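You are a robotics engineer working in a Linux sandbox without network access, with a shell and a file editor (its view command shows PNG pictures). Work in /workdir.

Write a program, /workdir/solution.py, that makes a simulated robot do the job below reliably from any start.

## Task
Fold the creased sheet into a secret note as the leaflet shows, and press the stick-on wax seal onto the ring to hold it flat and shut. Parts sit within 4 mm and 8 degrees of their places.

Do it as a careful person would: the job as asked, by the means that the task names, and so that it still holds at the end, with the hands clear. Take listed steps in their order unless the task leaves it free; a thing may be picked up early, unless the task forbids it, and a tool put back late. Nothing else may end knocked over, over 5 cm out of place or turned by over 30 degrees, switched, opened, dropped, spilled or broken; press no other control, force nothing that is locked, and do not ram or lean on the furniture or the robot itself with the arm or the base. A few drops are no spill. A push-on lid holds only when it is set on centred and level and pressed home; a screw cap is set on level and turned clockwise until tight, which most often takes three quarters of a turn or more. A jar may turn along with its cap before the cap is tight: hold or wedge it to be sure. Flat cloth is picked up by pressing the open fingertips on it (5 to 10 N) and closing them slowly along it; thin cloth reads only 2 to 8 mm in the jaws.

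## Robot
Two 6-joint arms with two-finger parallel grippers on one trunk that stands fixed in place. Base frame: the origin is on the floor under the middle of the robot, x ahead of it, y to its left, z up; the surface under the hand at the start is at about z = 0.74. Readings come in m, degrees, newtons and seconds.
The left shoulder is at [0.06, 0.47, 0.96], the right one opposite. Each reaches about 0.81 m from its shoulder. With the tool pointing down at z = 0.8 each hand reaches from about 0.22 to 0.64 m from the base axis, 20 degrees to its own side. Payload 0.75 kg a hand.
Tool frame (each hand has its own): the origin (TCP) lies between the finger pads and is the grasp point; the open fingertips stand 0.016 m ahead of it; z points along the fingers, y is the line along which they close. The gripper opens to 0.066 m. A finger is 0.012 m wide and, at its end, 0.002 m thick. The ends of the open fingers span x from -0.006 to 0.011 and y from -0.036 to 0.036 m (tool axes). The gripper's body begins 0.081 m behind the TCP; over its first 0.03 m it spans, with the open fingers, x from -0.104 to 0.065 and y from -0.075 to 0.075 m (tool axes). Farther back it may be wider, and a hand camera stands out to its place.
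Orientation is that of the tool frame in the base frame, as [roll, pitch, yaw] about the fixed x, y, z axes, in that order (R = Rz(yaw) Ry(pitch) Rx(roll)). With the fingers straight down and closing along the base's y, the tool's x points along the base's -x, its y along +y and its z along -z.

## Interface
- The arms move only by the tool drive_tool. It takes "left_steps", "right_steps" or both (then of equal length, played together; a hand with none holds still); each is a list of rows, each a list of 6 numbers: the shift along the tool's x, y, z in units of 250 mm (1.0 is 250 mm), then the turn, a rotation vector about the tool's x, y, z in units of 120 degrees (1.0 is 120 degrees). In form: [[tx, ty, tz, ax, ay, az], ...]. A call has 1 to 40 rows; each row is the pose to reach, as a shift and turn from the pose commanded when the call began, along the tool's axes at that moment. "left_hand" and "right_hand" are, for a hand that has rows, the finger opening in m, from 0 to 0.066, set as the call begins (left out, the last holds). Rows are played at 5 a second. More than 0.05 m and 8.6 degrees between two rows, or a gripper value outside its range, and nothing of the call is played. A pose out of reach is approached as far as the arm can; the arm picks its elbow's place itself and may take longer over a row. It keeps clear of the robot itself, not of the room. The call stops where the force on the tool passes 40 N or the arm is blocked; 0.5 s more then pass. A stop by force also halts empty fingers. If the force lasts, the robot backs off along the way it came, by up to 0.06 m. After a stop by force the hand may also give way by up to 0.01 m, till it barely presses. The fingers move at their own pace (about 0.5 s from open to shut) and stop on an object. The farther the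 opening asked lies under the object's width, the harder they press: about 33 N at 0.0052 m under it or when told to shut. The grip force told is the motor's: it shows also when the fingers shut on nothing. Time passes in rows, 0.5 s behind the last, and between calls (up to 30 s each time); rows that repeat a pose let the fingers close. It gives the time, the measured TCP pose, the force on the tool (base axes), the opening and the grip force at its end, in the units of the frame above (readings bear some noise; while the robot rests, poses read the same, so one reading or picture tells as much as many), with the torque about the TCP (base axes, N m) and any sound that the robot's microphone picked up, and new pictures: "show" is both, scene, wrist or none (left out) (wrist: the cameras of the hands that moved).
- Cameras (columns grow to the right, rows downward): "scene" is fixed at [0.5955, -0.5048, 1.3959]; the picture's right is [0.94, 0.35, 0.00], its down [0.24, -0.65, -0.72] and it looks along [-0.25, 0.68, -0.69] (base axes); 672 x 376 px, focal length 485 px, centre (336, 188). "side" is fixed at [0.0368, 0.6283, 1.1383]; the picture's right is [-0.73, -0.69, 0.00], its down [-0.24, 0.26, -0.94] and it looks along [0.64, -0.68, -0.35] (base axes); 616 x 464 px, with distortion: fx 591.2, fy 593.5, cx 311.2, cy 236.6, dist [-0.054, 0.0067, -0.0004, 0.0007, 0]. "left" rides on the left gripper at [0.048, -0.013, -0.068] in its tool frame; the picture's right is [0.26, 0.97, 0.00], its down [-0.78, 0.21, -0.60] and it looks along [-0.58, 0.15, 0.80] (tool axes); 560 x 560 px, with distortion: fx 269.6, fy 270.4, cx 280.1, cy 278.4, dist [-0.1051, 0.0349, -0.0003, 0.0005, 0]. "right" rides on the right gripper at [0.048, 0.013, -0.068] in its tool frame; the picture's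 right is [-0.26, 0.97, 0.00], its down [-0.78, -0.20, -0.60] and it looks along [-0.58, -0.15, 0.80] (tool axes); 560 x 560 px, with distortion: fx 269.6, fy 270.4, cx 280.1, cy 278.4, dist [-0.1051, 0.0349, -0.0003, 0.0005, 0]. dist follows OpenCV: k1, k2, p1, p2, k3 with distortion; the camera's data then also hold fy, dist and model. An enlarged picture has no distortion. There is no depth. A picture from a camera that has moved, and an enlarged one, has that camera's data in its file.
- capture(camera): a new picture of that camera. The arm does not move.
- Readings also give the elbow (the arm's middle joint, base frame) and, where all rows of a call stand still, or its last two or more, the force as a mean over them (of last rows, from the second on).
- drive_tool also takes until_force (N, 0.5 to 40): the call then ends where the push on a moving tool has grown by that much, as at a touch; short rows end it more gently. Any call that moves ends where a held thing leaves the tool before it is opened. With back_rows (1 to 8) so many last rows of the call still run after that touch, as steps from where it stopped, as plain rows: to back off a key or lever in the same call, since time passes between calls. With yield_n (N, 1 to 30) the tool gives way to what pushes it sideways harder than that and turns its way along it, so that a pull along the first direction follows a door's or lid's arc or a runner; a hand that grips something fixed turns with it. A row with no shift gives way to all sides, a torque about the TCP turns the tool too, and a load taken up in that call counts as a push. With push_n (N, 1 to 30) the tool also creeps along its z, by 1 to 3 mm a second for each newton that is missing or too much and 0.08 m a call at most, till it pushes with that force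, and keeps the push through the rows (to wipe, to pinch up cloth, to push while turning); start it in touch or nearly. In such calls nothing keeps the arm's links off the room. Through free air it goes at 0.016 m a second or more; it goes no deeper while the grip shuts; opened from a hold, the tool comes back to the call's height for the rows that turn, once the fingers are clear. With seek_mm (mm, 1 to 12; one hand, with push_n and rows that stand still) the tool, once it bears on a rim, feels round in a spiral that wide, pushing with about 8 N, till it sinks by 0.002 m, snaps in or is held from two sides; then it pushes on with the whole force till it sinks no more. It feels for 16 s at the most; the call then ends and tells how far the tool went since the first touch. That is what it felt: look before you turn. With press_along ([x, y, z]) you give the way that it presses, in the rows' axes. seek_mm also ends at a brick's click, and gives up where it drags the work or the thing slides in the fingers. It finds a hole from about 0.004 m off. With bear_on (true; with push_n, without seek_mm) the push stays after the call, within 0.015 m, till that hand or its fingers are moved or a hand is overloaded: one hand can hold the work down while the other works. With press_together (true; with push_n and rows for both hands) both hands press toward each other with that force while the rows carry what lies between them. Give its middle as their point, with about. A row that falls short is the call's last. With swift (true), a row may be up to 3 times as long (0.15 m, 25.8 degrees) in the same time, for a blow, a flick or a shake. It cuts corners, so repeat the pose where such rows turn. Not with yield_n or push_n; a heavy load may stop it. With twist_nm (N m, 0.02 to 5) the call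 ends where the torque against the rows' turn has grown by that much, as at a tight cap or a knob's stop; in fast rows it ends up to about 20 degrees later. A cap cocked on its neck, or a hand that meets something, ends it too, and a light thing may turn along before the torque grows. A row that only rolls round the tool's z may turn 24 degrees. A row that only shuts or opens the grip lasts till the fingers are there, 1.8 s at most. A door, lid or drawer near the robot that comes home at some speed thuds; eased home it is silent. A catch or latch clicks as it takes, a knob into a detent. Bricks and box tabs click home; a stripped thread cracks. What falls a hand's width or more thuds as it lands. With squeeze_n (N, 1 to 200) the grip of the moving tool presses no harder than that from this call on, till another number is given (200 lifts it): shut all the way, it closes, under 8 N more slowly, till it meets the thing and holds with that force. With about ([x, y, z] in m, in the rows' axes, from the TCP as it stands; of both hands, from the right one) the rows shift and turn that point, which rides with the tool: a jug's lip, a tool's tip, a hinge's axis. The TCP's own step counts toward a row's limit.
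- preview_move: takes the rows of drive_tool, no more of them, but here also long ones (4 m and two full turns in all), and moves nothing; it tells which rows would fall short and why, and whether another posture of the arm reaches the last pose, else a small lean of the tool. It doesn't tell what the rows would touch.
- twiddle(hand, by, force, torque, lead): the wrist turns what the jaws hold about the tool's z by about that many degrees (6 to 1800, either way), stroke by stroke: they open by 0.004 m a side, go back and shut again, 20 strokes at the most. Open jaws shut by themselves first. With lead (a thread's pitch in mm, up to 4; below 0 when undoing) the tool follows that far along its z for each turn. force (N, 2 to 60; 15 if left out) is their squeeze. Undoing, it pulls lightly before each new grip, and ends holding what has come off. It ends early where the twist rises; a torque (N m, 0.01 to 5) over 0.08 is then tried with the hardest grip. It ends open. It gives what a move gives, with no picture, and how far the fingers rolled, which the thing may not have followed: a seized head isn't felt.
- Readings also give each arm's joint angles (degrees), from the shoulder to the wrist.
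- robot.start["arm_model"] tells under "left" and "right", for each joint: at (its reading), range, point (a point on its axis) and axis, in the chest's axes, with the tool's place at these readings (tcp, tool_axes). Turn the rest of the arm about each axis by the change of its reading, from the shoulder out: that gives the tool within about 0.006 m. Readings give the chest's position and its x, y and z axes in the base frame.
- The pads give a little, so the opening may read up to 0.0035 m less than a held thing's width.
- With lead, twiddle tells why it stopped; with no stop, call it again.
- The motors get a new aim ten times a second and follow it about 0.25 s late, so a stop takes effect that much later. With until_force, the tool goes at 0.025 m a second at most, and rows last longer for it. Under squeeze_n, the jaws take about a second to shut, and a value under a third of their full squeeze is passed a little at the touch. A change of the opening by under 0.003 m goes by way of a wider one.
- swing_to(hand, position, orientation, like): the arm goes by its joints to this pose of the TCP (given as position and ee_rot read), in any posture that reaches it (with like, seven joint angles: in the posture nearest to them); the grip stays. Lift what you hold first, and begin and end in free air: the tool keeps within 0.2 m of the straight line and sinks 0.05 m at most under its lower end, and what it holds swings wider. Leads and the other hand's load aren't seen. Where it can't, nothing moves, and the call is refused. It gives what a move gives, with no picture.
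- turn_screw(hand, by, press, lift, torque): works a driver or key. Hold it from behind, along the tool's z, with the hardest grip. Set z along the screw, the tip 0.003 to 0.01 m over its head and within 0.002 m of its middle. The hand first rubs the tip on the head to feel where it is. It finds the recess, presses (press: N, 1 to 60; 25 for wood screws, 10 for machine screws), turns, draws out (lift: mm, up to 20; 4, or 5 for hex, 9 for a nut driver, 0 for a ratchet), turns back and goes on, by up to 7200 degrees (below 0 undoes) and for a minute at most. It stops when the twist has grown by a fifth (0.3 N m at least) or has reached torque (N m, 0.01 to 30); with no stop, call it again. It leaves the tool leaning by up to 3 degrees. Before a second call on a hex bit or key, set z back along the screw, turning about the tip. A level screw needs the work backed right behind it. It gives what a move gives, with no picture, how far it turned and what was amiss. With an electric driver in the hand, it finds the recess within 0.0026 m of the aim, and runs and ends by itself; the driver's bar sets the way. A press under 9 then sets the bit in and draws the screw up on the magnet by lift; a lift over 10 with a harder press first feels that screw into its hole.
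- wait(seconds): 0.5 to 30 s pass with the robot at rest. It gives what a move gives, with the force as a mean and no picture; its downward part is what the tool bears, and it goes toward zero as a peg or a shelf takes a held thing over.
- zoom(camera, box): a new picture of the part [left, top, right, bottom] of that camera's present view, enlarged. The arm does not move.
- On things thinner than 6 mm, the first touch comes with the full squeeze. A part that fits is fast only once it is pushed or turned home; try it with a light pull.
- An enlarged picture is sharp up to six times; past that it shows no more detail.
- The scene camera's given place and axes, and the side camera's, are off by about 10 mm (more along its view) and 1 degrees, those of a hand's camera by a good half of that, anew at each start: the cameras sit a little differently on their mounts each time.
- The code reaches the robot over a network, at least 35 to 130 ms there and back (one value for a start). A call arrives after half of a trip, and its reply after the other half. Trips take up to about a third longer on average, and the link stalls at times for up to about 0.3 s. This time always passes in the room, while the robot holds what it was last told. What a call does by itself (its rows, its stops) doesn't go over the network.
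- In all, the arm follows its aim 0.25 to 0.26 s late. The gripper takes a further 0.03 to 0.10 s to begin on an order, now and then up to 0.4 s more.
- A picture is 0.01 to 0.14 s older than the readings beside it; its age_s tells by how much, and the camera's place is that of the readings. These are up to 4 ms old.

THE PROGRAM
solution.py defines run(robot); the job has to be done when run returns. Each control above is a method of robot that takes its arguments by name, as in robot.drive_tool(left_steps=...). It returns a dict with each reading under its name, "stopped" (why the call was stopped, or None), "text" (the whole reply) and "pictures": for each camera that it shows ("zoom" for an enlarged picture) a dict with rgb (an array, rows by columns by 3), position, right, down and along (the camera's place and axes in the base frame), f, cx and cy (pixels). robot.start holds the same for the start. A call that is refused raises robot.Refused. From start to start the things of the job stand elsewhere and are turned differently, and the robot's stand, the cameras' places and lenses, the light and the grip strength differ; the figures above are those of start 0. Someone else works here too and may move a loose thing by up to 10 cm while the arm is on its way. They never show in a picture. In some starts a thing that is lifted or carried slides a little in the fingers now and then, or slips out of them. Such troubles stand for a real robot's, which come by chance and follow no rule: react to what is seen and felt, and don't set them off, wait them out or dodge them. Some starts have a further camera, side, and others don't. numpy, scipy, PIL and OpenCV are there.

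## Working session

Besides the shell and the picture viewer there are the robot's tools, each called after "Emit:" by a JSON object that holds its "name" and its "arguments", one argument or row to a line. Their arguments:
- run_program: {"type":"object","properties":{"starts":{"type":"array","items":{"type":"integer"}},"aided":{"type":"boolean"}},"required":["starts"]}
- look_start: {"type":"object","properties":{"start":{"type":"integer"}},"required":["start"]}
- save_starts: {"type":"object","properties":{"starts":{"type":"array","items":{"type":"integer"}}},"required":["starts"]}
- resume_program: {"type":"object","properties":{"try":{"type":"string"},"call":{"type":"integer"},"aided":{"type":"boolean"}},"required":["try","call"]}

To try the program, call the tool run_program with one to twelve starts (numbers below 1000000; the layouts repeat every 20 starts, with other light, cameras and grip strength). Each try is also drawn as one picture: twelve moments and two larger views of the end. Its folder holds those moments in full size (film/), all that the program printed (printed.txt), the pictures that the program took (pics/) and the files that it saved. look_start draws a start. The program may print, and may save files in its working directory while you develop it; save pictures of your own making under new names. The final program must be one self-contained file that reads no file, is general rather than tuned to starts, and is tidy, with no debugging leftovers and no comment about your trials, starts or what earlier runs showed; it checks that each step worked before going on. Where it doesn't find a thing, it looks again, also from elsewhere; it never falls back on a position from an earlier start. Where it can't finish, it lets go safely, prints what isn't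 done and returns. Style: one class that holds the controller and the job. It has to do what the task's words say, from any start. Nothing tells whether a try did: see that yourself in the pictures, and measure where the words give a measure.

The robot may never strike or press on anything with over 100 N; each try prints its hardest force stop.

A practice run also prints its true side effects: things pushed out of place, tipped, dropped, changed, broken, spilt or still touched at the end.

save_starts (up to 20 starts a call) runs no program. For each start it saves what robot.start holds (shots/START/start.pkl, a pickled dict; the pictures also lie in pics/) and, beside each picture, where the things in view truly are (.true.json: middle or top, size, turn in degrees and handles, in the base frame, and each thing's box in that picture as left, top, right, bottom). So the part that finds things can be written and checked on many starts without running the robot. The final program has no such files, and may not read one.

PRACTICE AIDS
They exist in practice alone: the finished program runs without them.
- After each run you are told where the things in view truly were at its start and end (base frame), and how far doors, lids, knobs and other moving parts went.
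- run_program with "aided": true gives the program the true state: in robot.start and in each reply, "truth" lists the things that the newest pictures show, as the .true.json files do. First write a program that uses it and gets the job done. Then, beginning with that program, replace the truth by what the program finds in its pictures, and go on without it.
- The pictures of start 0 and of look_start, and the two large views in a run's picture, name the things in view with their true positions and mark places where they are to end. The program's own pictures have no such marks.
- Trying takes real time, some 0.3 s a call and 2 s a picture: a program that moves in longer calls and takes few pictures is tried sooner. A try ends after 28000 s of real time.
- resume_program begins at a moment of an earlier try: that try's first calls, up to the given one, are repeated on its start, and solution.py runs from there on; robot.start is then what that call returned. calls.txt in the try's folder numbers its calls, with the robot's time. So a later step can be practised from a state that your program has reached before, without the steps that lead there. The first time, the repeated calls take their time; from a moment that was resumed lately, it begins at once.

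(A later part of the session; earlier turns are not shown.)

```bash
cd /workdir; wc -l p?.py; cat p1.py p2.py
```

```text
  337 p1.py
  371 p2.py
  386 p3.py
  373 p4.py
 1467 total
"""Fold a creased sheet into a secret note and close it with a stick-on seal.

The hand cameras fit a model of the hinged sheet to its outline. That gives the sheet's place, its fold angles and
the errors of both arms. For each step the sheet is moved to where there is room, one hand holds it down and the
other works; then a new look decides whether the step is done or has to be repeated.
"""
from itertools import product

import cv2
import numpy as np
from scipy.spatial.distance import cdist
from scipy.spatial.transform import Rotation

DEG = np.pi / 180
TABLE = 0.74
UP = np.array([0.0, 0.0, 1.0])

# The sheet, in its own frame: x along the long creases, y from the flap toward the hem.
HALF_LENGTH, HALF_MIDDLE, HEM_WIDTH, FLAP_WIDTH, CORNER_LEG = 0.1397, 0.046, 0.055, 0.069, 0.065
HINGE_HEIGHTS = [0.00035, 0.00025, 0.00025, 0.00075]
RING, RING_RADIUS = np.array([0, -0.018, 0.0015]), 0.0245

# The angles of flap, left corner, right corner and hem in their various states.
FRESH_ANGLES = np.array([17.8, 16.0, 16.0, 19.9]) * DEG
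CARRIED_ANGLES = np.array([90.0, 0.0, 0.0, 65.0]) * DEG
PINCHED_ANGLES = np.array([49.0, 0.0, 0.0, 26.0]) * DEG
PRESSED_ANGLES = np.array([174.0, 162.0, 162.0, 170.0]) * DEG
HELD_ANGLES = np.array([180.0, 162.0, 162.0, 170.0]) * DEG
FOLDED_ANGLES = np.array([165.0, 150.0, 150.0, 160.0]) * DEG
SEALED_ANGLE = 175 * DEG

# The seal and its holder.
SEAL_THICKNESS, STAR_AREA, SEAL_TOLERANCE = 0.004, 245e-6, 0.003
HOLDER_TOP, HOLDER_BEHIND, HOLDER_RADIUS = TABLE + 0.045, 0.032, 0.056

# The job's steps: the hand that works, the spots where the other may hold the sheet, and views that show each fold.
FLAP, LEFT_CORNER, RIGHT_CORNER, HEM, SEAL = STEPS = range(5)
STEP_NAMES = ("front flap", "left corner", "right corner", "hem", "seal")
WORKER = ("right", "left", "left", "left", "right")
HOLD_SPOTS = ([(x, 0.036) for x in (-0.115, -0.08, 0.08, 0.115)],
              [(0.02, -0.028), (0.045, -0.028), (0.07, -0.028)],
              [(-0.02, -0.028), (-0.055, -0.028), (-0.095, -0.033)],
              [(x, -0.034) for x in (-0.095, -0.05, 0.05, 0.095)],
              [(x, 0.02) for x in (-0.115, -0.09, 0.09, 0.115)])
VIEW_SWINGS = ((22, -28), (22, 2, -12), (-28, -6), (22, -28))
DRAG_FORCE, HOLD_FORCE, PRESS_FORCE, SEAL_FORCE = 6.5, 8, 12, 18
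ATTEMPTS = 10

# The arms: the six moving joints, their stiffness (N m/rad), their dead band from friction, and their safe range.
HANDS = ("left", "right")
OTHER, SIDE = {"left": "right", "right": "left"}, {"left": 1, "right": -1}
JOINTS = [0, 1, 3, 4, 5, 6]
STIFFNESS = np.array([43.0, 265.0, 227.0, 10.0, 37.0, 10.0])
DEAD_BAND = np.array([0.12, 0.85, 0.5, 0.28, 0.35, 0.25]) * DEG
SAFE_JOINTS = np.array([(-160, -90, 30, -160, 10, -170), (160, 68, 165, 160, 122, 170)]) * DEG
SAG_PER_NM = 0.145 * DEG
UPPER_ARM, FOREARM, WRIST_BEHIND = 0.306, 0.3, 0.2
WIDE, SEAL_OPENING, TIP_AHEAD, TIP_SIDE = 0.066, 0.058, 0.016, 0.0026
TIP_CORNERS = np.array([(TIP_SIDE + x, y, TIP_AHEAD) for x in (-0.005, 0.005) for y in (-0.0024, 0.0024)])

# How far each arm may be off (six joints, its base, its camera's mount), and a single picture's pose.
ARM_SPREAD = np.r_[np.array([1.5, 1.5, 1.5, 3, 2, 2]) * DEG, [0.006] * 3, [0.9 * DEG] * 3,
                   0.004, 0.004, 0.009, [0.6 * DEG] * 3]
PICTURE_SPREAD = np.r_[[0.0004] * 3, [0.1 * DEG] * 3]

# The room: the robot's trunk, the leaflet's backward slope, a grid over the table, and places to put the sheet.
TRUNK_FRONT, TRUNK_TOP, WORK_AREA_RIGHT, LEAFLET_SLOPE = 0.178, 0.84, -0.28, 0.45
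WORK_AREA_MIDDLE = (0.42, 0.13)
CHART = np.stack(np.meshgrid(np.arange(0.1, 0.8, 0.004), np.arange(-0.08, 0.441, 0.01), [TABLE]), -1)[:, :, 0]
STATIONS = np.mgrid[0.29:0.471:0.012, -0.062:0.196:0.016].reshape(2, -1).T

# Grades of room around the balls that cover a hand; as these are too large, a slight overlap still passes.
AMPLE, ENOUGH, TIGHT = 0.02, 0.01, -0.008


# ---- geometry ----


def turn(vector):
    """The rotation matrix of a rotation vector."""
    return cv2.Rodrigues(np.asarray(vector, float))[0]


def turn_vector(matrix):
    return Rotation.from_matrix(matrix).as_rotvec()


def pose(rotation=np.eye(3), position=(0, 0, 0)):
    out = np.eye(4)
    out[:3, :3], out[:3, 3] = rotation, position
    return out


def nudge(six):
    """The pose given by a shift and a rotation vector."""
    return pose(turn(six[3:]), six[:3])


def unnudge(frame):
    """A pose's shift and rotation vector, smooth also for the smallest turns."""
    if np.trace(frame[:3, :3]) < 2.99:
        return np.r_[frame[:3, 3], cv2.Rodrigues(frame[:3, :3])[0][:, 0]]
    return np.r_[frame[:3, 3], (frame[[2, 0, 1], [1, 2, 0]] - frame[[1, 2, 0], [2, 0, 1]]) / 2]


def apply(frame, points):
    return np.asarray(points) @ frame[:3, :3].T + frame[:3, 3]


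def unit(vectors):
    return vectors / (np.linalg.norm(vectors, axis=-1, keepdims=True) + 1e-12)


def wrap(angle):
    return (angle + np.pi) % (2 * np.pi) - np.pi


def bearing(angle):
    """The level unit vector with this azimuth."""
    return np.stack([np.cos(angle), np.sin(angle), np.zeros(np.shape(angle))], -1)


def azimuth(vector):
    return np.arctan2(vector[..., 1], vector[..., 0])


def on_table(places):
    """The frames of one or many places (x, y, turn) on the table."""
    x, y, spin = np.moveaxis(np.asarray(places, float), -1, 0)
    frames = np.tile(pose(position=UP * TABLE), (*x.shape, 1, 1))
    frames[..., 0, 0], frames[..., 0, 1], frames[..., 0, 3] = np.cos(spin), -np.sin(spin), x
    frames[..., 1, 0], frames[..., 1, 1], frames[..., 1, 3] = np.sin(spin), np.cos(spin), y
    return frames


def place_of(frame):
    return np.r_[frame[:2, 3], azimuth(frame[:3, 0])]


def stations(spin):
    return np.c_[STATIONS, np.full(len(STATIONS), spin)]


def attitude(heading, lean=0.0, back=0.0):
    """Fingers down, the camera's side toward `heading`, the wrist leaning toward `back`."""
    return turn(np.cross(UP, bearing(back)) * lean) @ turn(UP * heading) @ np.diag([1.0, -1.0, -1.0])


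def tip_at(point, rotation, across=0.0):
    """The tool's pose that puts the fingers' end, `across` beside the middle, on a point."""
    return pose(rotation, np.asarray(point) - rotation @ [TIP_SIDE, across, TIP_AHEAD])


def touch(point, rotation):
    """The tool's pose that rests the lowest part of the shut fingers on a point."""
    corners = TIP_CORNERS @ rotation.T
    weight = np.exp((corners[:, 2].min() - corners[:, 2]) / 2e-4)
    return pose(rotation, point - weight @ corners / weight.sum())


def shifted(frame, shift):
    return pose(position=shift) @ frame


def lifted(frame, height):
    return shifted(frame, UP * height)


def between(start, end, step, step_turn=6 * DEG):
    """Poses on the straight way from start (left out) to end."""
    spin = turn_vector(start[:3, :3].T @ end[:3, :3])
    shift = end[:3, 3] - start[:3, 3]
    count = int(max(np.linalg.norm(shift) / step, np.linalg.norm(spin) / step_turn)) + 1
    return [pose(start[:3, :3] @ turn(spin * t), start[:3, 3] + shift * t) for t in np.arange(1, count + 1) / count]


# ---- pictures and fitting ----

def project(picture, points):
    """Pixel indices of points given in the camera's frame."""
    depth = np.maximum(points[..., 2], 1e-3)
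    x, y = points[..., 0] / depth, points[..., 1] / depth
    k = picture.get("dist", np.zeros(5))
    r2 = np.minimum(x * x + y * y, 4)
    gain = 1 + k[0] * r2 + k[1] * r2 * r2
    u = x * gain + 2 * k[2] * x * y + k[3] * (r2 + 2 * x * x)
    v = y * gain + k[2] * (r2 + 2 * y * y) + 2 * k[3] * x * y
    return np.stack([picture["cx"] + picture["f"] * u, picture["cy"] + picture.get("fy", picture["f"]) * v], -1) - 0.5


def rays(picture, pixels):
    """The directions, in the camera's frame, in which pixels look."""
    matrix = np.array([[picture["f"], 0, picture["cx"]], [0, picture["fy"], picture["cy"]], [0, 0, 1]])
    flat = cv2.undistortPoints(np.reshape(pixels, (-1, 1, 2)) + 0.5, matrix, np.array(picture["dist"]))
    return cv2.convertPointsToHomogeneous(flat).reshape(*np.shape(pixels)[:-1], 3)


def camera_pose(picture):
    u, _, v = np.linalg.svd(np.array([picture["right"], picture["down"], picture["along"]]).T)
    return pose(u @ v, picture["position"])


def sample(image, pixels):
    """The image's values at any array of pixel positions; zero outside it."""
    flat = np.clip(pixels.reshape(-1, 2), -9, 9999).astype("f4")
    padded = np.pad(flat, ((0, -len(flat) % 1024 or 1024), (0, 0))).reshape(-1, 1024, 2)
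    values = cv2.remap(image, padded, None, cv2.INTER_LINEAR).reshape(-1, *image.shape[2:])
    return values[:len(flat)].reshape(*pixels.shape[:-1], *image.shape[2:])


def covered(outlines, ways):
    """Whether rays from the camera pass through any of some convex outlines, all in the camera's frame."""
    walls = [np.cross(outline, np.roll(outline, -1, 0)) * np.sign(np.linalg.det(outline[:3])) for outline in outlines]
    return np.any([(ways @ wall.T > 0).all(-1) for wall in walls], 0)


def greenness(rgb):
    return (rgb[..., 1] - (rgb[..., 0] + rgb[..., 2]) / 2) / (rgb[..., 1] + 8)


def is_table(rgb):
    return (greenness(rgb) > 0.12) & (rgb[..., 1] > 45)


def is_paper(rgb):
    return (greenness(rgb) < 0.09) & (rgb.min(-1) > 80)


def finger_lines(opening):
    """The edges of the fingers that a hand's camera sees against the room, in the tool's frame."""
    lines = np.array([[(7.5, 0, 16), (-2.2, 0, 16)], [(-2.2, 0, 16), (-18.5, 4.5, -30)],
                      [(7.5, 2.35, 16), (13.8, 15.76, -15)]]) * 1e-3 + [0, opening / 2, 0]
    return np.concatenate([lines, lines * [1, -1, 1]])


def normals(picture, points, ways):
    """Pixels of points in the camera's frame and the unit normals of the edges through them."""
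    pixels = project(picture, points)
    return pixels, unit(project(picture, points + unit(ways) * 1e-4) - pixels)[:, ::-1] * [1, -1]


def find_steps(image, pixels, outward, reach, judge):
    """Search along each normal for the strongest step that `judge` accepts; gives its pixel and success."""
    offsets = np.arange(-reach - 4, reach + 4.01, 0.5)
    profiles = sample(image, pixels[:, None] + offsets[:, None] * outward[:, None])
    middle = np.arange(8, len(offsets) - 8)
    level, accepted = judge(profiles, middle - 7, middle + 7)
    strength = np.where(accepted, level[:, middle - 2] - level[:, middle + 2], 0)
    around = middle[strength.argmax(1), None] + np.arange(-4, 4)
    weight = np.take_along_axis(np.maximum(-np.diff(level), 0), around, 1) ** 2
    shift = (weight * (offsets[around] + 0.25)).sum(1) / (weight.sum(1) + 1e-9)
    return pixels + shift[:, None] * outward, strength.max(1) > 10


def paper_to_table(profiles, inner, outer):
    """For colour profiles, their level and where they pass from paper to table."""
    level, green = (profiles[..., 0] + profiles[..., 2]) / 2, greenness(profiles)
    return level, ((green[:, outer] > green[:, inner] + 0.06) & (green[:, outer] > 0.1) & (green[:, inner] < 0.09)
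                   & (level[:, inner] > 60) & (level[:, inner] > 1.25 * level[:, outer]))


def finger_to_room(profiles, inner, outer):
    """For grey profiles, their darkness and where they pass from a finger to something brighter."""
    finger, beyond = profiles[:, inner], profiles[:, outer]
    return -profiles, (finger < 80) & (finger > 0) & (beyond > 1.5 * finger + 20)


def slopes(function, x):
    """A function's value and its Jacobian."""
    value = function(x)
    return value, np.array([function(x + step) - value for step in np.eye(len(x)) * 1e-6]).T * 1e6


def refine(residuals, guess, spread, scale, rounds=3):
    """Robust least squares with a prior around zero; gives the solution, its residuals and weighted slopes."""
    prior = np.diag(np.asarray(spread) ** -2.0)
    for _ in range(rounds):
        miss, slope = slopes(residuals, guess)
        weight = 1 / (scale ** 2 + miss ** 2)
        information = prior + slope.T @ (slope * weight[:, None])
        guess = guess - np.linalg.solve(information, prior @ guess + slope.T @ (weight * miss))
    return guess, residuals(guess), slope * np.sqrt(weight)[:, None]


def condense(slope, miss, scale, noise):
    """Boil pixel residuals down to a few whitened rows, allowing for noise that all of them share."""
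    basis, rows = np.linalg.qr(slope)
    white = np.linalg.inv(np.linalg.cholesky(np.eye(len(rows)) + (rows * noise ** 2) @ rows.T))
    return white @ rows, white @ basis.T @ (miss / np.hypot(scale, miss))


# ---- the sheet's shape ----

def hinge(fold, angle):
    """A panel's frame in that of its crease; the crease's axis lies a little above the paper."""
    return lifted(nudge([0, 0, 0, -angle, 0, 0]) @ pose(position=-UP * HINGE_HEIGHTS[fold]), HINGE_HEIGHTS[fold])


def crease_frames(angles):
    """For each crease its frame: origin in its middle, x along it, its unfolded panel toward -y, z up."""
    flap = pose(position=(0, -HALF_MIDDLE, 0))
    flap_back = flap @ hinge(FLAP, angles[FLAP]) @ nudge([0, 0, 0, 0, np.pi, 0])
    corners = [flap_back @ nudge([-side * (HALF_LENGTH - CORNER_LEG / 2), CORNER_LEG / 2 - FLAP_WIDTH, 0,
                                  0, 0, -side * np.pi / 4]) for side in (-1, 1)]
    return [flap, *corners, nudge([0, HALF_MIDDLE, 0, 0, 0, np.pi])]


def panels(angles):
    """The outlines of flap, left corner, right corner, hem and middle, in the sheet's frame."""
    a, b, c = HALF_LENGTH, HALF_LENGTH - CORNER_LEG, CORNER_LEG / np.sqrt(2)
    stub = CORNER_LEG - FLAP_WIDTH
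    corner = [(-c, 0), (0, -c), (c, 0)]
    shapes = [[(-a, 0), (-a, stub), (-b, -FLAP_WIDTH), (b, -FLAP_WIDTH), (a, stub), (a, 0)], corner, corner,
              [(-a, 0), (-a, -HEM_WIDTH), (a, -HEM_WIDTH), (a, 0)],
              [(-a, -HALF_MIDDLE), (a, -HALF_MIDDLE), (a, HALF_MIDDLE), (-a, HALF_MIDDLE)]]
    frames = [frame @ hinge(fold, angles[fold]) for fold, frame in enumerate(crease_frames(angles))] + [np.eye(4)]
    return [np.array(shape) @ frame[:3, :2].T + frame[:3, 3] for shape, frame in zip(shapes, frames)]


def edge_weights(spacing):
    """Matrices that turn the panels' stacked vertices into points along their edges, and into the edges' ways."""
    shapes = panels(FRESH_ANGLES)
    vertices = np.vstack(shapes)
    pick, points, ways, first = np.eye(len(vertices)), [], [], 0
    for shape in shapes:
        for i in (1, 3) if shape is shapes[-1] else range(len(shape)):
            a, b = pick[first + i], pick[first + (i + 1) % len(shape)]
            count = int(np.linalg.norm((b - a) @ vertices) / spacing)
            points += [a + (b - a) * (k + 0.5) / count for k in range(count)]
            ways += [b - a] * count
        first += len(shape)
    return np.array(points), np.array(ways)


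EDGE_POINTS, EDGE_WAYS = edge_weights(0.004)


# ---- the hands, and the moves they can make ----

def hand_balls(tools, opening):
    """Centres and radii of balls that cover a hand at the given poses; the first eight are the fingers."""
< truncated lines 347-443 >
....025), lifted(grasp, 0.002),
                         shifted(grasp, (0, -0.025, 0.002)), shifted(grasp, (0, -0.025, 0.05))]
            else:
                leave = [lifted(carry, z) for z in (0.006, 0.003, 0.03, 0.06)]
            yield fold, crease_frames(angles)[fold] @ np.array([above, start, grasp, *leave])


def seal_grasp(lean):
    """In the frame of the seal's underside, the tool's pose that holds it by its rim."""
    return tip_at((0, 0, 0.005 * np.sin(lean)), attitude(-np.pi / 2, lean, -np.pi / 2))


def seal_options():
    """The way to set the seal on the ring, and ways to press its middle and its two sides with shut fingers."""
    setting = shifted(seal_grasp(0), RING)
    presses = [[touch(RING + (0, y, SEAL_THICKNESS), attitude(heading * DEG, lean * DEG, -np.pi / 2))
                for y in (0.013, 0, -0.008)] for lean in (5, 15) for heading in (270, 225, 180)]
    return (np.array([(lifted(setting, 0.04), setting)]),
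            np.array([(lifted(spots[0], 0.03), *spots) for spots in presses]))


class NoteFolder:
    """The controller of both arms, and the job."""

    def __init__(self, robot):
        self.robot, self.reading = robot, robot.start
        self.troubles = (RuntimeError, ValueError, robot.Refused)

        # Each arm: its build, its camera's mount, and the estimate of its errors.
        self.links, self.mount = {}, {}
        for hand in HANDS:
            self.read_build(hand)
        self.errors = {hand: np.zeros(18) for hand in HANDS}
        self.finger_fits = {hand: [] for hand in HANDS}
        self.calibrated = set()

        # Each arm's motion: the joints as commanded and as wanted, the way they last went, their lag for either way.
        self.aim, self.goal, self.mover = {}, {}, "left"
        self.way = {hand: np.ones(6) for hand in HANDS}
        self.lag = {hand: {1: -DEAD_BAND, -1: DEAD_BAND.copy()} for hand in HANDS}
        self.opening = {hand: WIDE for hand in HANDS}

        # The table: where it is bare, its bounds, and the room added after the arm came near the trunk.
        self.free = np.zeros(CHART.shape[:2])
        self.far, self.near, self.left, self.trunk_margin = (0.8, 0), 0.1, 0.5, 0.0

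        # The seal: its frame, where it was taken from, its holder, the tool's pose on it, and the ring it goes to.
        self.seal, self.seal_home, self.holder, self.grasp, self.ring = None, None, None, None, RING
        self.pressed = False

        # The sheet: its sightings, the ways it has lain, and the fold whose angle is in doubt.
        self.sightings, self.lays, self.lay, self.covariance, self.doubted = [], [], None, None, None
        self.expect((*WORK_AREA_MIDDLE, 0), FRESH_ANGLES, 0.2)

    # ---- kinematics ----

    def read_build(self, hand):
        """Take an arm's links and its camera's mount from the first readings."""
        model, chest = self.reading["arm_model"][hand], np.array(self.reading["chest position"])
        u, _, v = np.linalg.svd(np.array(model["tool_axes"]).T)
        links = self.links[hand] = {"axes": unit(np.array(model["axis"])[JOINTS]),
                                    "points": np.array(model["point"])[JOINTS] + chest,
                                    "at": np.array(model["at"])[JOINTS] * DEG,
                                    "signs": np.array([-SIDE[hand], 1, 1, -SIDE[hand], 1, -SIDE[hand]]),
                                    "tool": pose(u @ v, np.array(model["tcp"]) + chest)}
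        links["zeros"] = links["at"] - links["signs"] * posture(self.shoulder(hand), links["tool"])
        self.mount[hand] = np.linalg.inv(self.read_pose(hand)) @ camera_pose(self.reading["pictures"][hand])

    def read_pose(self, hand):
        rotation = Rotation.from_euler("xyz", self.reading[hand + "_ee_rot"], degrees=True).as_matrix()
        return pose(rotation, self.reading[hand + "_position"])

    def shoulder(self, hand):
        return self.links[hand]["points"][1]

    def chain(self, hand, joints):
        """The joints' axes, points on them and the tool's pose, as the motors tell them."""
        links = self.links[hand]
        rotation, shift, axes, points = np.eye(3), np.zeros(3), [], []
        for axis, point, angle in zip(links["axes"], links["points"], joints - links["at"]):
            axes.append(rotation @ axis)
            points.append(rotation @ point + shift)
            rotation = rotation @ turn(axis * angle)
            shift = points[-1] - rotation @ point
        return np.array(axes), np.array(points), pose(rotation, shift) @ links["tool"]

    def invert(self, hand, target, joints):
        """The joint angles, near the given ones, at which the motors tell a pose."""
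        for _ in range(40):
            axes, points, tool = self.chain(hand, joints)
            miss = np.r_[target[:3, 3] - tool[:3, 3], turn_vector(target[:3, :3] @ tool[:3, :3].T)]
            if np.abs(miss).max() < 1e-6:
                return joints
            slope = np.vstack([np.cross(axes, tool[:3, 3] - points).T, axes.T])
            step = np.linalg.solve(slope.T @ slope + 1e-7 * np.eye(6), slope.T @ miss)
            joints = joints + step * min(1, 0.3 / np.abs(step).max())
        raise RuntimeError(f"the {hand} arm cannot reach {target[:3, 3].round(3)}")

    def joints(self, hand, tool=None):
        """The joint readings, made fine by means of the tool's reading."""
        coarse = np.array(self.reading[hand + "_joint angles"])[JOINTS] * DEG
        return self.invert(hand, self.read_pose(hand) if tool is None else tool, coarse)

    def base_error(self, hand, errors):
        centre = self.shoulder(hand)
        return pose(position=centre) @ nudge(errors[6:12]) @ pose(position=-centre)

    def true_pose(self, hand, joints=None, errors=None):
        """Where the tool truly is, by the estimate of the arm's errors."""
        joints = self.joints(hand) if joints is None else joints
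        errors = self.errors[hand] if errors is None else errors
        return self.base_error(hand, errors) @ self.chain(hand, joints + errors[:6])[2]

    def true_camera(self, hand, joints, errors):
        return self.true_pose(hand, joints, errors) @ self.mount[hand] @ nudge(errors[12:18])

    def rough_joints(self, hand, targets):
        """Nearly the joint readings that truly put the tool at one or many poses."""
        links, errors = self.links[hand], self.errors[hand]
        angles = posture(self.shoulder(hand), np.linalg.inv(self.base_error(hand, errors)) @ targets)
        return wrap(links["zeros"] + links["signs"] * angles - errors[:6])

    def solve(self, hand, target):
        """The joint readings that truly put the tool at a pose."""
        errors = self.errors[hand]
        seed = self.rough_joints(hand, target) + errors[:6]
        return self.invert(hand, np.linalg.inv(self.base_error(hand, errors)) @ target, seed) - errors[:6]

    def sag(self, hand, joints):
        """How far the joints give way under the arm's weight."""
        axes, points, tool = self.chain(hand, joints)
        masses = [(0.8, (points[1] + points[2]) / 2, 1), (0.7, (points[2] + points[4]) / 2, 2),
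                  (0.9, apply(tool, (-0.012, 0, -0.125)), 5)]
        torque = sum(np.cross(centre - points, -9.81 * mass * UP) * (np.arange(6) <= last)[:, None]
                     for mass, centre, last in masses)
        return SAG_PER_NM * (axes * torque).sum(1)

    def bend(self, hand, joints, force):
        """How far the soft joints must be led on for the fingers' end to bear down with a force."""
        axes, points, tool = self.chain(hand, joints)
        return (axes * np.cross(apply(tool, (TIP_SIDE, 0, TIP_AHEAD)) - points, -force * UP)).sum(1) / STIFFNESS

    # ---- motion ----

    def sync(self, hand):
        """Make the commanded pose a known one: the pose where the hand stands."""
        joints = self.joints(hand)
        self.reading = self.robot.swing_to(hand=hand, position=self.reading[hand + "_position"],
                                           orientation=self.reading[hand + "_ee_rot"],
                                           like=self.reading[hand + "_joint angles"])
        self.aim[hand], self.goal[hand] = joints, self.joints(hand)

    def play(self, hand, aims):
        """Command a series of joint positions."""
        self.mover, rows = hand, [self.chain(hand, self.aim[hand])[2]]
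        for aim in aims:
            rows += between(rows[-1], self.chain(hand, aim)[2], 0.045, 8 * DEG)
        while len(rows) > 1:
            relative = [np.linalg.inv(rows[0]) @ row for row in rows[1:21]]
            steps = [np.r_[row[:3, 3] / 0.25, turn_vector(row[:3, :3]) / (120 * DEG)].tolist() for row in relative]
            self.reading = self.robot.drive_tool(**{hand + "_steps": steps, hand + "_hand": self.opening[hand]})
            if self.reading["stopped"] or "out of reach" in self.reading["text"]:
                self.trunk_margin += 0.004 * ("robot's body" in self.reading["text"])
                raise RuntimeError(f"the {hand} hand was stopped: {self.reading['stopped'] or 'out of reach'}")
            rows = rows[len(steps):]
        self.aim[hand] = aims[-1]

    def aim_for(self, hand, joints, way):
        """The command at which joints that come the given way stop at these readings."""
        return joints - self.sag(hand, joints) - np.where(way > 0, self.lag[hand][1], self.lag[hand][-1])

    def follow(self, hand, track):
        """Go through a series of joint readings, with sag and friction allowed for."""
        aims = []
        for joints in track:
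            moved = np.abs(joints - self.goal[hand]) > 0.04 * DEG
            self.way[hand] = np.where(moved, np.sign(joints - self.goal[hand]), self.way[hand])
            self.goal[hand] = np.where(moved, joints, self.goal[hand])
            aims.append(self.aim_for(hand, joints, self.way[hand]))
        self.play(hand, aims)

    def track(self, hand, poses, step):
        """The joint readings along straight lines through true poses."""
        track = [self.solve(hand, waypoint) for start, end in zip(poses, poses[1:])
                 for waypoint in between(start, end, step, min(7 * DEG, step * 8))]
        if np.abs(np.diff([self.solve(hand, poses[0]), *track], axis=0)).max() > np.pi / 2:
            raise RuntimeError(f"the {hand} wrist cannot turn that far")
        return track

    def glide(self, hand, poses, step=0.01, force=0.0):
        """Go along straight lines through the given true poses, bearing down on the way if asked."""
        track = self.track(hand, [self.true_pose(hand), *poses], step)
        self.follow(hand, [joints + self.bend(hand, joints, force) for joints in track])

    def rise(self, hand, height=0.05):
        self.glide(hand, [lifted(self.true_pose(hand), height)], 0.012)

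    def settle(self, hand, target, within=0.0012):
        """Correct the hand in free air till it rests at the target, and learn the joints' friction."""
        for _ in range(6):
            joints = self.joints(hand)
            if np.linalg.norm((self.true_pose(hand, joints) - target)[:3, 3]) < within:
                break
            goal = self.solve(hand, target)
            way = np.sign(goal - joints)
            wanted = np.abs(goal - joints) > np.array([0.04, 0.04, 0.04, 0.1, 0.1, 0.3]) * DEG
            aim = np.where(wanted, self.aim_for(hand, goal, way), self.aim[hand])
            self.play(hand, [(self.aim[hand] + aim) / 2, aim])
            miss = np.clip(self.joints(hand) - goal, -0.3 * DEG, 0.3 * DEG)
            for sign in (1, -1):
                learnt = self.lag[hand][sign] + 0.7 * miss * (wanted & (way == sign))
                self.lag[hand][sign] = np.clip(learnt, -sign * DEAD_BAND - DEG, -sign * DEAD_BAND + DEG)
            self.way[hand] = np.where(wanted, way, self.way[hand])
        self.goal[hand] = self.joints(hand)
        if np.linalg.norm((self.true_pose(hand) - target)[:3, 3]) > 0.005:
            raise RuntimeError(f"the {hand} hand does not get to its place")

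    def push(self, hand, target, force, rows=1):
        """Go the last bit down to a place, and bear on it with a force for so many rows."""
        joints = self.solve(hand, target)
        bent = joints + self.bend(hand, joints, force)
        self.follow(hand, [*np.linspace(self.joints(hand), joints, 3)[1:],
                           *np.linspace(joints, bent, 3 + int(force / 5))[1:], *[bent] * rows])
        if (self.true_pose(hand) - target)[2, 3] > 0.0035:
            raise RuntimeError(f"something is under the {hand} hand")

    def bear(self, hand, target, force, rows=1):
        """Come to rest just above a place, then push on it."""
        self.glide(hand, [lifted(target, 0.005)], 0.008)
        self.settle(hand, lifted(target, 0.004))
        self.push(hand, target, force, rows)

    def travel(self, hand, target, opening=WIDE):
        """Rise, cross over by the joints clear of the other hand, and come down to the target."""
        if self.true_pose(hand)[2, 3] < TABLE + 0.05:
            self.rise(hand)
        here, routes = self.true_pose(hand), []
        for aside in (0, 0.04, 0.08, 0.12):
            ends = [shifted(end, (0, SIDE[hand] * aside, max(0, TABLE + 0.11 - end[2, 3]))) for end in (here, target)]
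            first, last = (self.rough_joints(hand, end) for end in ends)
            count = int(np.max(np.abs(last - first) / np.repeat([3 * DEG, 6 * DEG], 3))) + 2
            crossing = np.linspace(first, last, count)
            gap = self.open_room(hand, np.array([self.true_pose(hand, joints) for joints in crossing]))
            routes.append((min(gap, AMPLE) - aside / 50, ends, crossing))
            if gap > AMPLE:
                break
        _, ends, crossing = max(routes, key=lambda route: route[0])
        self.opening[hand] = opening
        self.follow(hand, [*self.track(hand, [here, ends[0]], 0.02), *crossing[1:-1], self.solve(hand, ends[1]),
                           *self.track(hand, [ends[1], target], 0.015)])

    def grip(self, hand, opening):
        if opening != self.opening[hand]:
            self.opening[hand] = opening
            self.play(hand, [self.aim[hand]] * 3)

    def loaded(self, hand):
        """Whether a hand holds the seal."""
        return self.opening[hand] == 0 and self.reading[hand + "_gripper_width"] > 0.03

    def park(self, hand):
        """Take a hand up and out of the way; it opens unless it holds the seal."""
        if hand not in self.aim:
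            tool = self.read_pose(hand)
            up = tool[2, :3] * 0.015 / 0.25 * (tool[2, 3] < TABLE + 0.15)
            self.reading = self.robot.drive_tool(**{hand + "_steps": [[*(up * k), 0, 0, 0] for k in range(6)],
                                                    hand + "_hand": self.opening[hand]})
            self.sync(hand)
        if np.linalg.norm((self.true_pose(hand) - parked(hand))[:3, 3]) > 0.05:
            self.travel(hand, parked(hand), 0 if self.loaded(hand) else WIDE)
```

```bash
cd /workdir; sed -n 325,337p p1.py; sed -n 1,100p p2.py
```

```text
    for shape in shapes:
        for i in (1, 3) if shape is shapes[-1] else range(len(shape)):
            a, b = pick[first + i], pick[first + (i + 1) % len(shape)]
            count = int(np.linalg.norm((b - a) @ vertices) / spacing)
            points += [a + (b - a) * (k + 0.5) / count for k in range(count)]
            ways += [b - a] * count
        first += len(shape)
    return np.array(points), np.array(ways)


EDGE_POINTS, EDGE_WAYS = edge_weights(0.004)


# ---- the hands, and the moves they can make ----

def hand_balls(tools, opening):
    """Centres and radii of balls that cover a hand at the given poses; the first eight are the fingers."""
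    fingers = [(x, side * (opening / 2 + y), z, radius) for side in (-1, 1) for x, y, z, radius in (
        (0.002, 0.003, 0.004, 0.009), (0, 0.005, -0.012, 0.014), (0, 0.007, -0.032, 0.021), (0, 0.004, -0.056, 0.027))]
    rail = [(0, y, -0.093, 0.02) for y in np.linspace(-0.06, 0.06, 7)]
    body = [(0, 0, -0.125, 0.034), (0, 0, -0.16, 0.038), (0, 0, -0.2, 0.042), (0.03, 0, -0.095, 0.016),
            (0.055, 0, -0.078, 0.015), (-0.05, 0, -0.122, 0.02), (-0.083, 0, -0.114, 0.034)]
    balls = np.array(fingers + rail + body)
    return balls[:, :3] @ np.swapaxes(tools[..., :3, :3], -1, -2) + tools[..., None, :3, 3], balls[:, 3]


def hand_gap(tools, opening, other, other_opening):
    """The least distance between a hand that goes through series of poses and the other hand."""
    (centres, radii), (others, other_radii) = hand_balls(tools, opening), hand_balls(other, other_opening)
    distances = cdist(centres.reshape(-1, 3), others) - other_radii
    return (distances.min(1).reshape(centres.shape[:-1]) - radii).min((-1, -2))


def posture(shoulder, tools):
    """The arm's six joint angles for tool poses, but for their signs and zeros."""
    ahead = tools[..., :3, 2]
    reach = tools[..., :3, 3] - WRIST_BEHIND * ahead - shoulder
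    stretch, across = np.linalg.norm(reach, axis=-1), unit(np.cross(UP, reach))
    rise, dip = (np.arccos(np.clip((stretch ** 2 + a * a - b * b) / (2 * stretch * a), -1, 1))
                 for a, b in ((UPPER_ARM, FOREARM), (FOREARM, UPPER_ARM)))
    forearm = np.cos(dip)[..., None] * unit(reach) + np.sin(dip)[..., None] * np.cross(across, unit(reach))
    pivot = unit(np.cross(forearm, ahead))
    return np.stack([azimuth(reach), -rise - np.arcsin(reach[..., 2] / stretch), rise + dip,
                     np.arctan2((np.cross(across, pivot) * forearm).sum(-1), (across * pivot).sum(-1)),
                     np.arccos(np.clip((forearm * ahead).sum(-1), -1, 1)),
                     np.arctan2((pivot * tools[..., :3, 0]).sum(-1), (pivot * tools[..., :3, 1]).sum(-1))], -1)


def outside(beside, above):
    """The signed distance from a block, given the distances beside and above it."""
    return np.where((beside > 0) & (above > 0), np.hypot(beside, above), np.maximum(beside, above))


def parked(hand):
    return pose(attitude(np.pi), (0.32, SIDE[hand] * 0.31, TABLE + 0.22))


def on_arc(along, radius, angle):
    """In a crease's frame, a point on its panel's way over."""
    return np.array([along, -radius * np.cos(angle), radius * np.sin(angle)])


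def hold_options(step):
    """Ways to hold the sheet down with shut fingers that lean away from the work: above the spot, and on it."""
    away = SIDE[OTHER[WORKER[step]]] * 90
    holds = [touch((*spot, 0), attitude(heading * DEG, lean * DEG, (away + swing) * DEG)) for spot in HOLD_SPOTS[step]
             for lean in (25, 38) for swing in (0, -35, 35) for heading in (180, 135, 225, away)]
    heights = [(centres[8:, 2] - radii[8:]).min() for centres, radii in (hand_balls(hold, 0) for hold in holds)]
    return np.array([(lifted(hold, 0.05), hold) for hold, height in zip(holds, heights) if height > 0.03])


def lift_options(fold, angles):
    """Ways to slide the lower of the open fingers under a panel and lead it over its crease."""
    radius = (0.044, 0.028, 0.028, 0.036)[fold]
    alongs = {FLAP: (0, -0.05, 0.05), HEM: (0, -0.05, 0.05, -0.1, 0.1)}.get(fold, (0,))
    skews = (0, -15, 15) if fold in (FLAP, HEM) else (0, -22, 22, -45, 45, -62, 62)
    under, options = max(angles[fold] - 12 * DEG, 0.4 * angles[fold], 0.002 / radius), []
    for along, skew, facing, last_lean in product(alongs, skews, (1, -1), (25, 40)):
        back = (skew - 90) * DEG
        leans = np.array([45, (35 + last_lean) / 2, *[last_lean] * 5]) * DEG
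        arc = [tip_at(on_arc(along, radius, angle), attitude(back + facing * np.pi / 2, lean, back), facing * WIDE / 2)
               for angle, lean in zip(np.linspace(under, 160 * DEG, 7), leans)]
        start = shifted(arc[0], bearing(back) * 0.034)
        options.append([lifted(start, 0.05), start, *arc, lifted(arc[3], 0.05)])
    return crease_frames(angles)[fold] @ np.array(options)


def press_options(fold, angles):
    """Ways to push a standing panel down with shut fingers, and the first and last spot to press on its crease."""
    radius, span = ((0.04, 0.03), (0.026, 0.01), (0.026, 0.01), (0.034, 0.025))[fold]
    alongs = {FLAP: (0, -0.05, 0.05), HEM: (0, -0.05, 0.05, -0.09, 0.09)}.get(fold, (0,))
    leans, headings, options = ((12, 0), (20, 0), (20, -50), (20, 50)), (-90, 90, -65, -115, 65, 115), []
    for along, (lean, swing), heading in product(alongs, leans, headings):
        rotation = attitude(heading * DEG, lean * DEG, (swing - 90) * DEG)
        push = [tip_at(on_arc(along, *at), rotation) for at in np.linspace((radius, 50 * DEG), (0.018, 160 * DEG), 5)]
        start = shifted(push[0], (0, -0.015, 0))
        spots = [touch((along + side * span, 0.0045, 0), rotation) for side in (-1, 1)]
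        options.append([lifted(start, 0.05), start, *push, *spots, lifted(spots[1], 0.05)])
    return crease_frames(angles)[fold] @ np.array(options)


def pinch_options(angles):
    """Ways to pinch the edge of hem or flap: three poses of approach, one that carries the sheet, three that let go."""
    for fold, radius, alongs in ((FLAP, 0.044, (0, -0.04, 0.04)), (HEM, 0.037, (0, -0.06, 0.06))):
        if angles[fold] >= 100 * DEG:
            continue
        for skew, along, heading in product((0, -28 * DEG, 28 * DEG), alongs, (0, np.pi)):
            grasp, carry = (tip_at(on_arc(along, radius + 0.005 * abs(skew), angle),
                                   attitude(heading, np.pi / 2 - angle, -np.pi / 2) @ turn((0, skew, 0)))
                            for angle in np.maximum(angles[fold], (45 * DEG, CARRIED_ANGLES[fold])))
            start = shifted(grasp, (0, -0.021 * np.clip(2.25 - angles[fold] / (20 * DEG), 0, 1), 0))
            above = shifted(start, (0, -0.02 * (angles[fold] > 30 * DEG) * np.cos(angles[fold]), 0.05))
            if fold == HEM:
```

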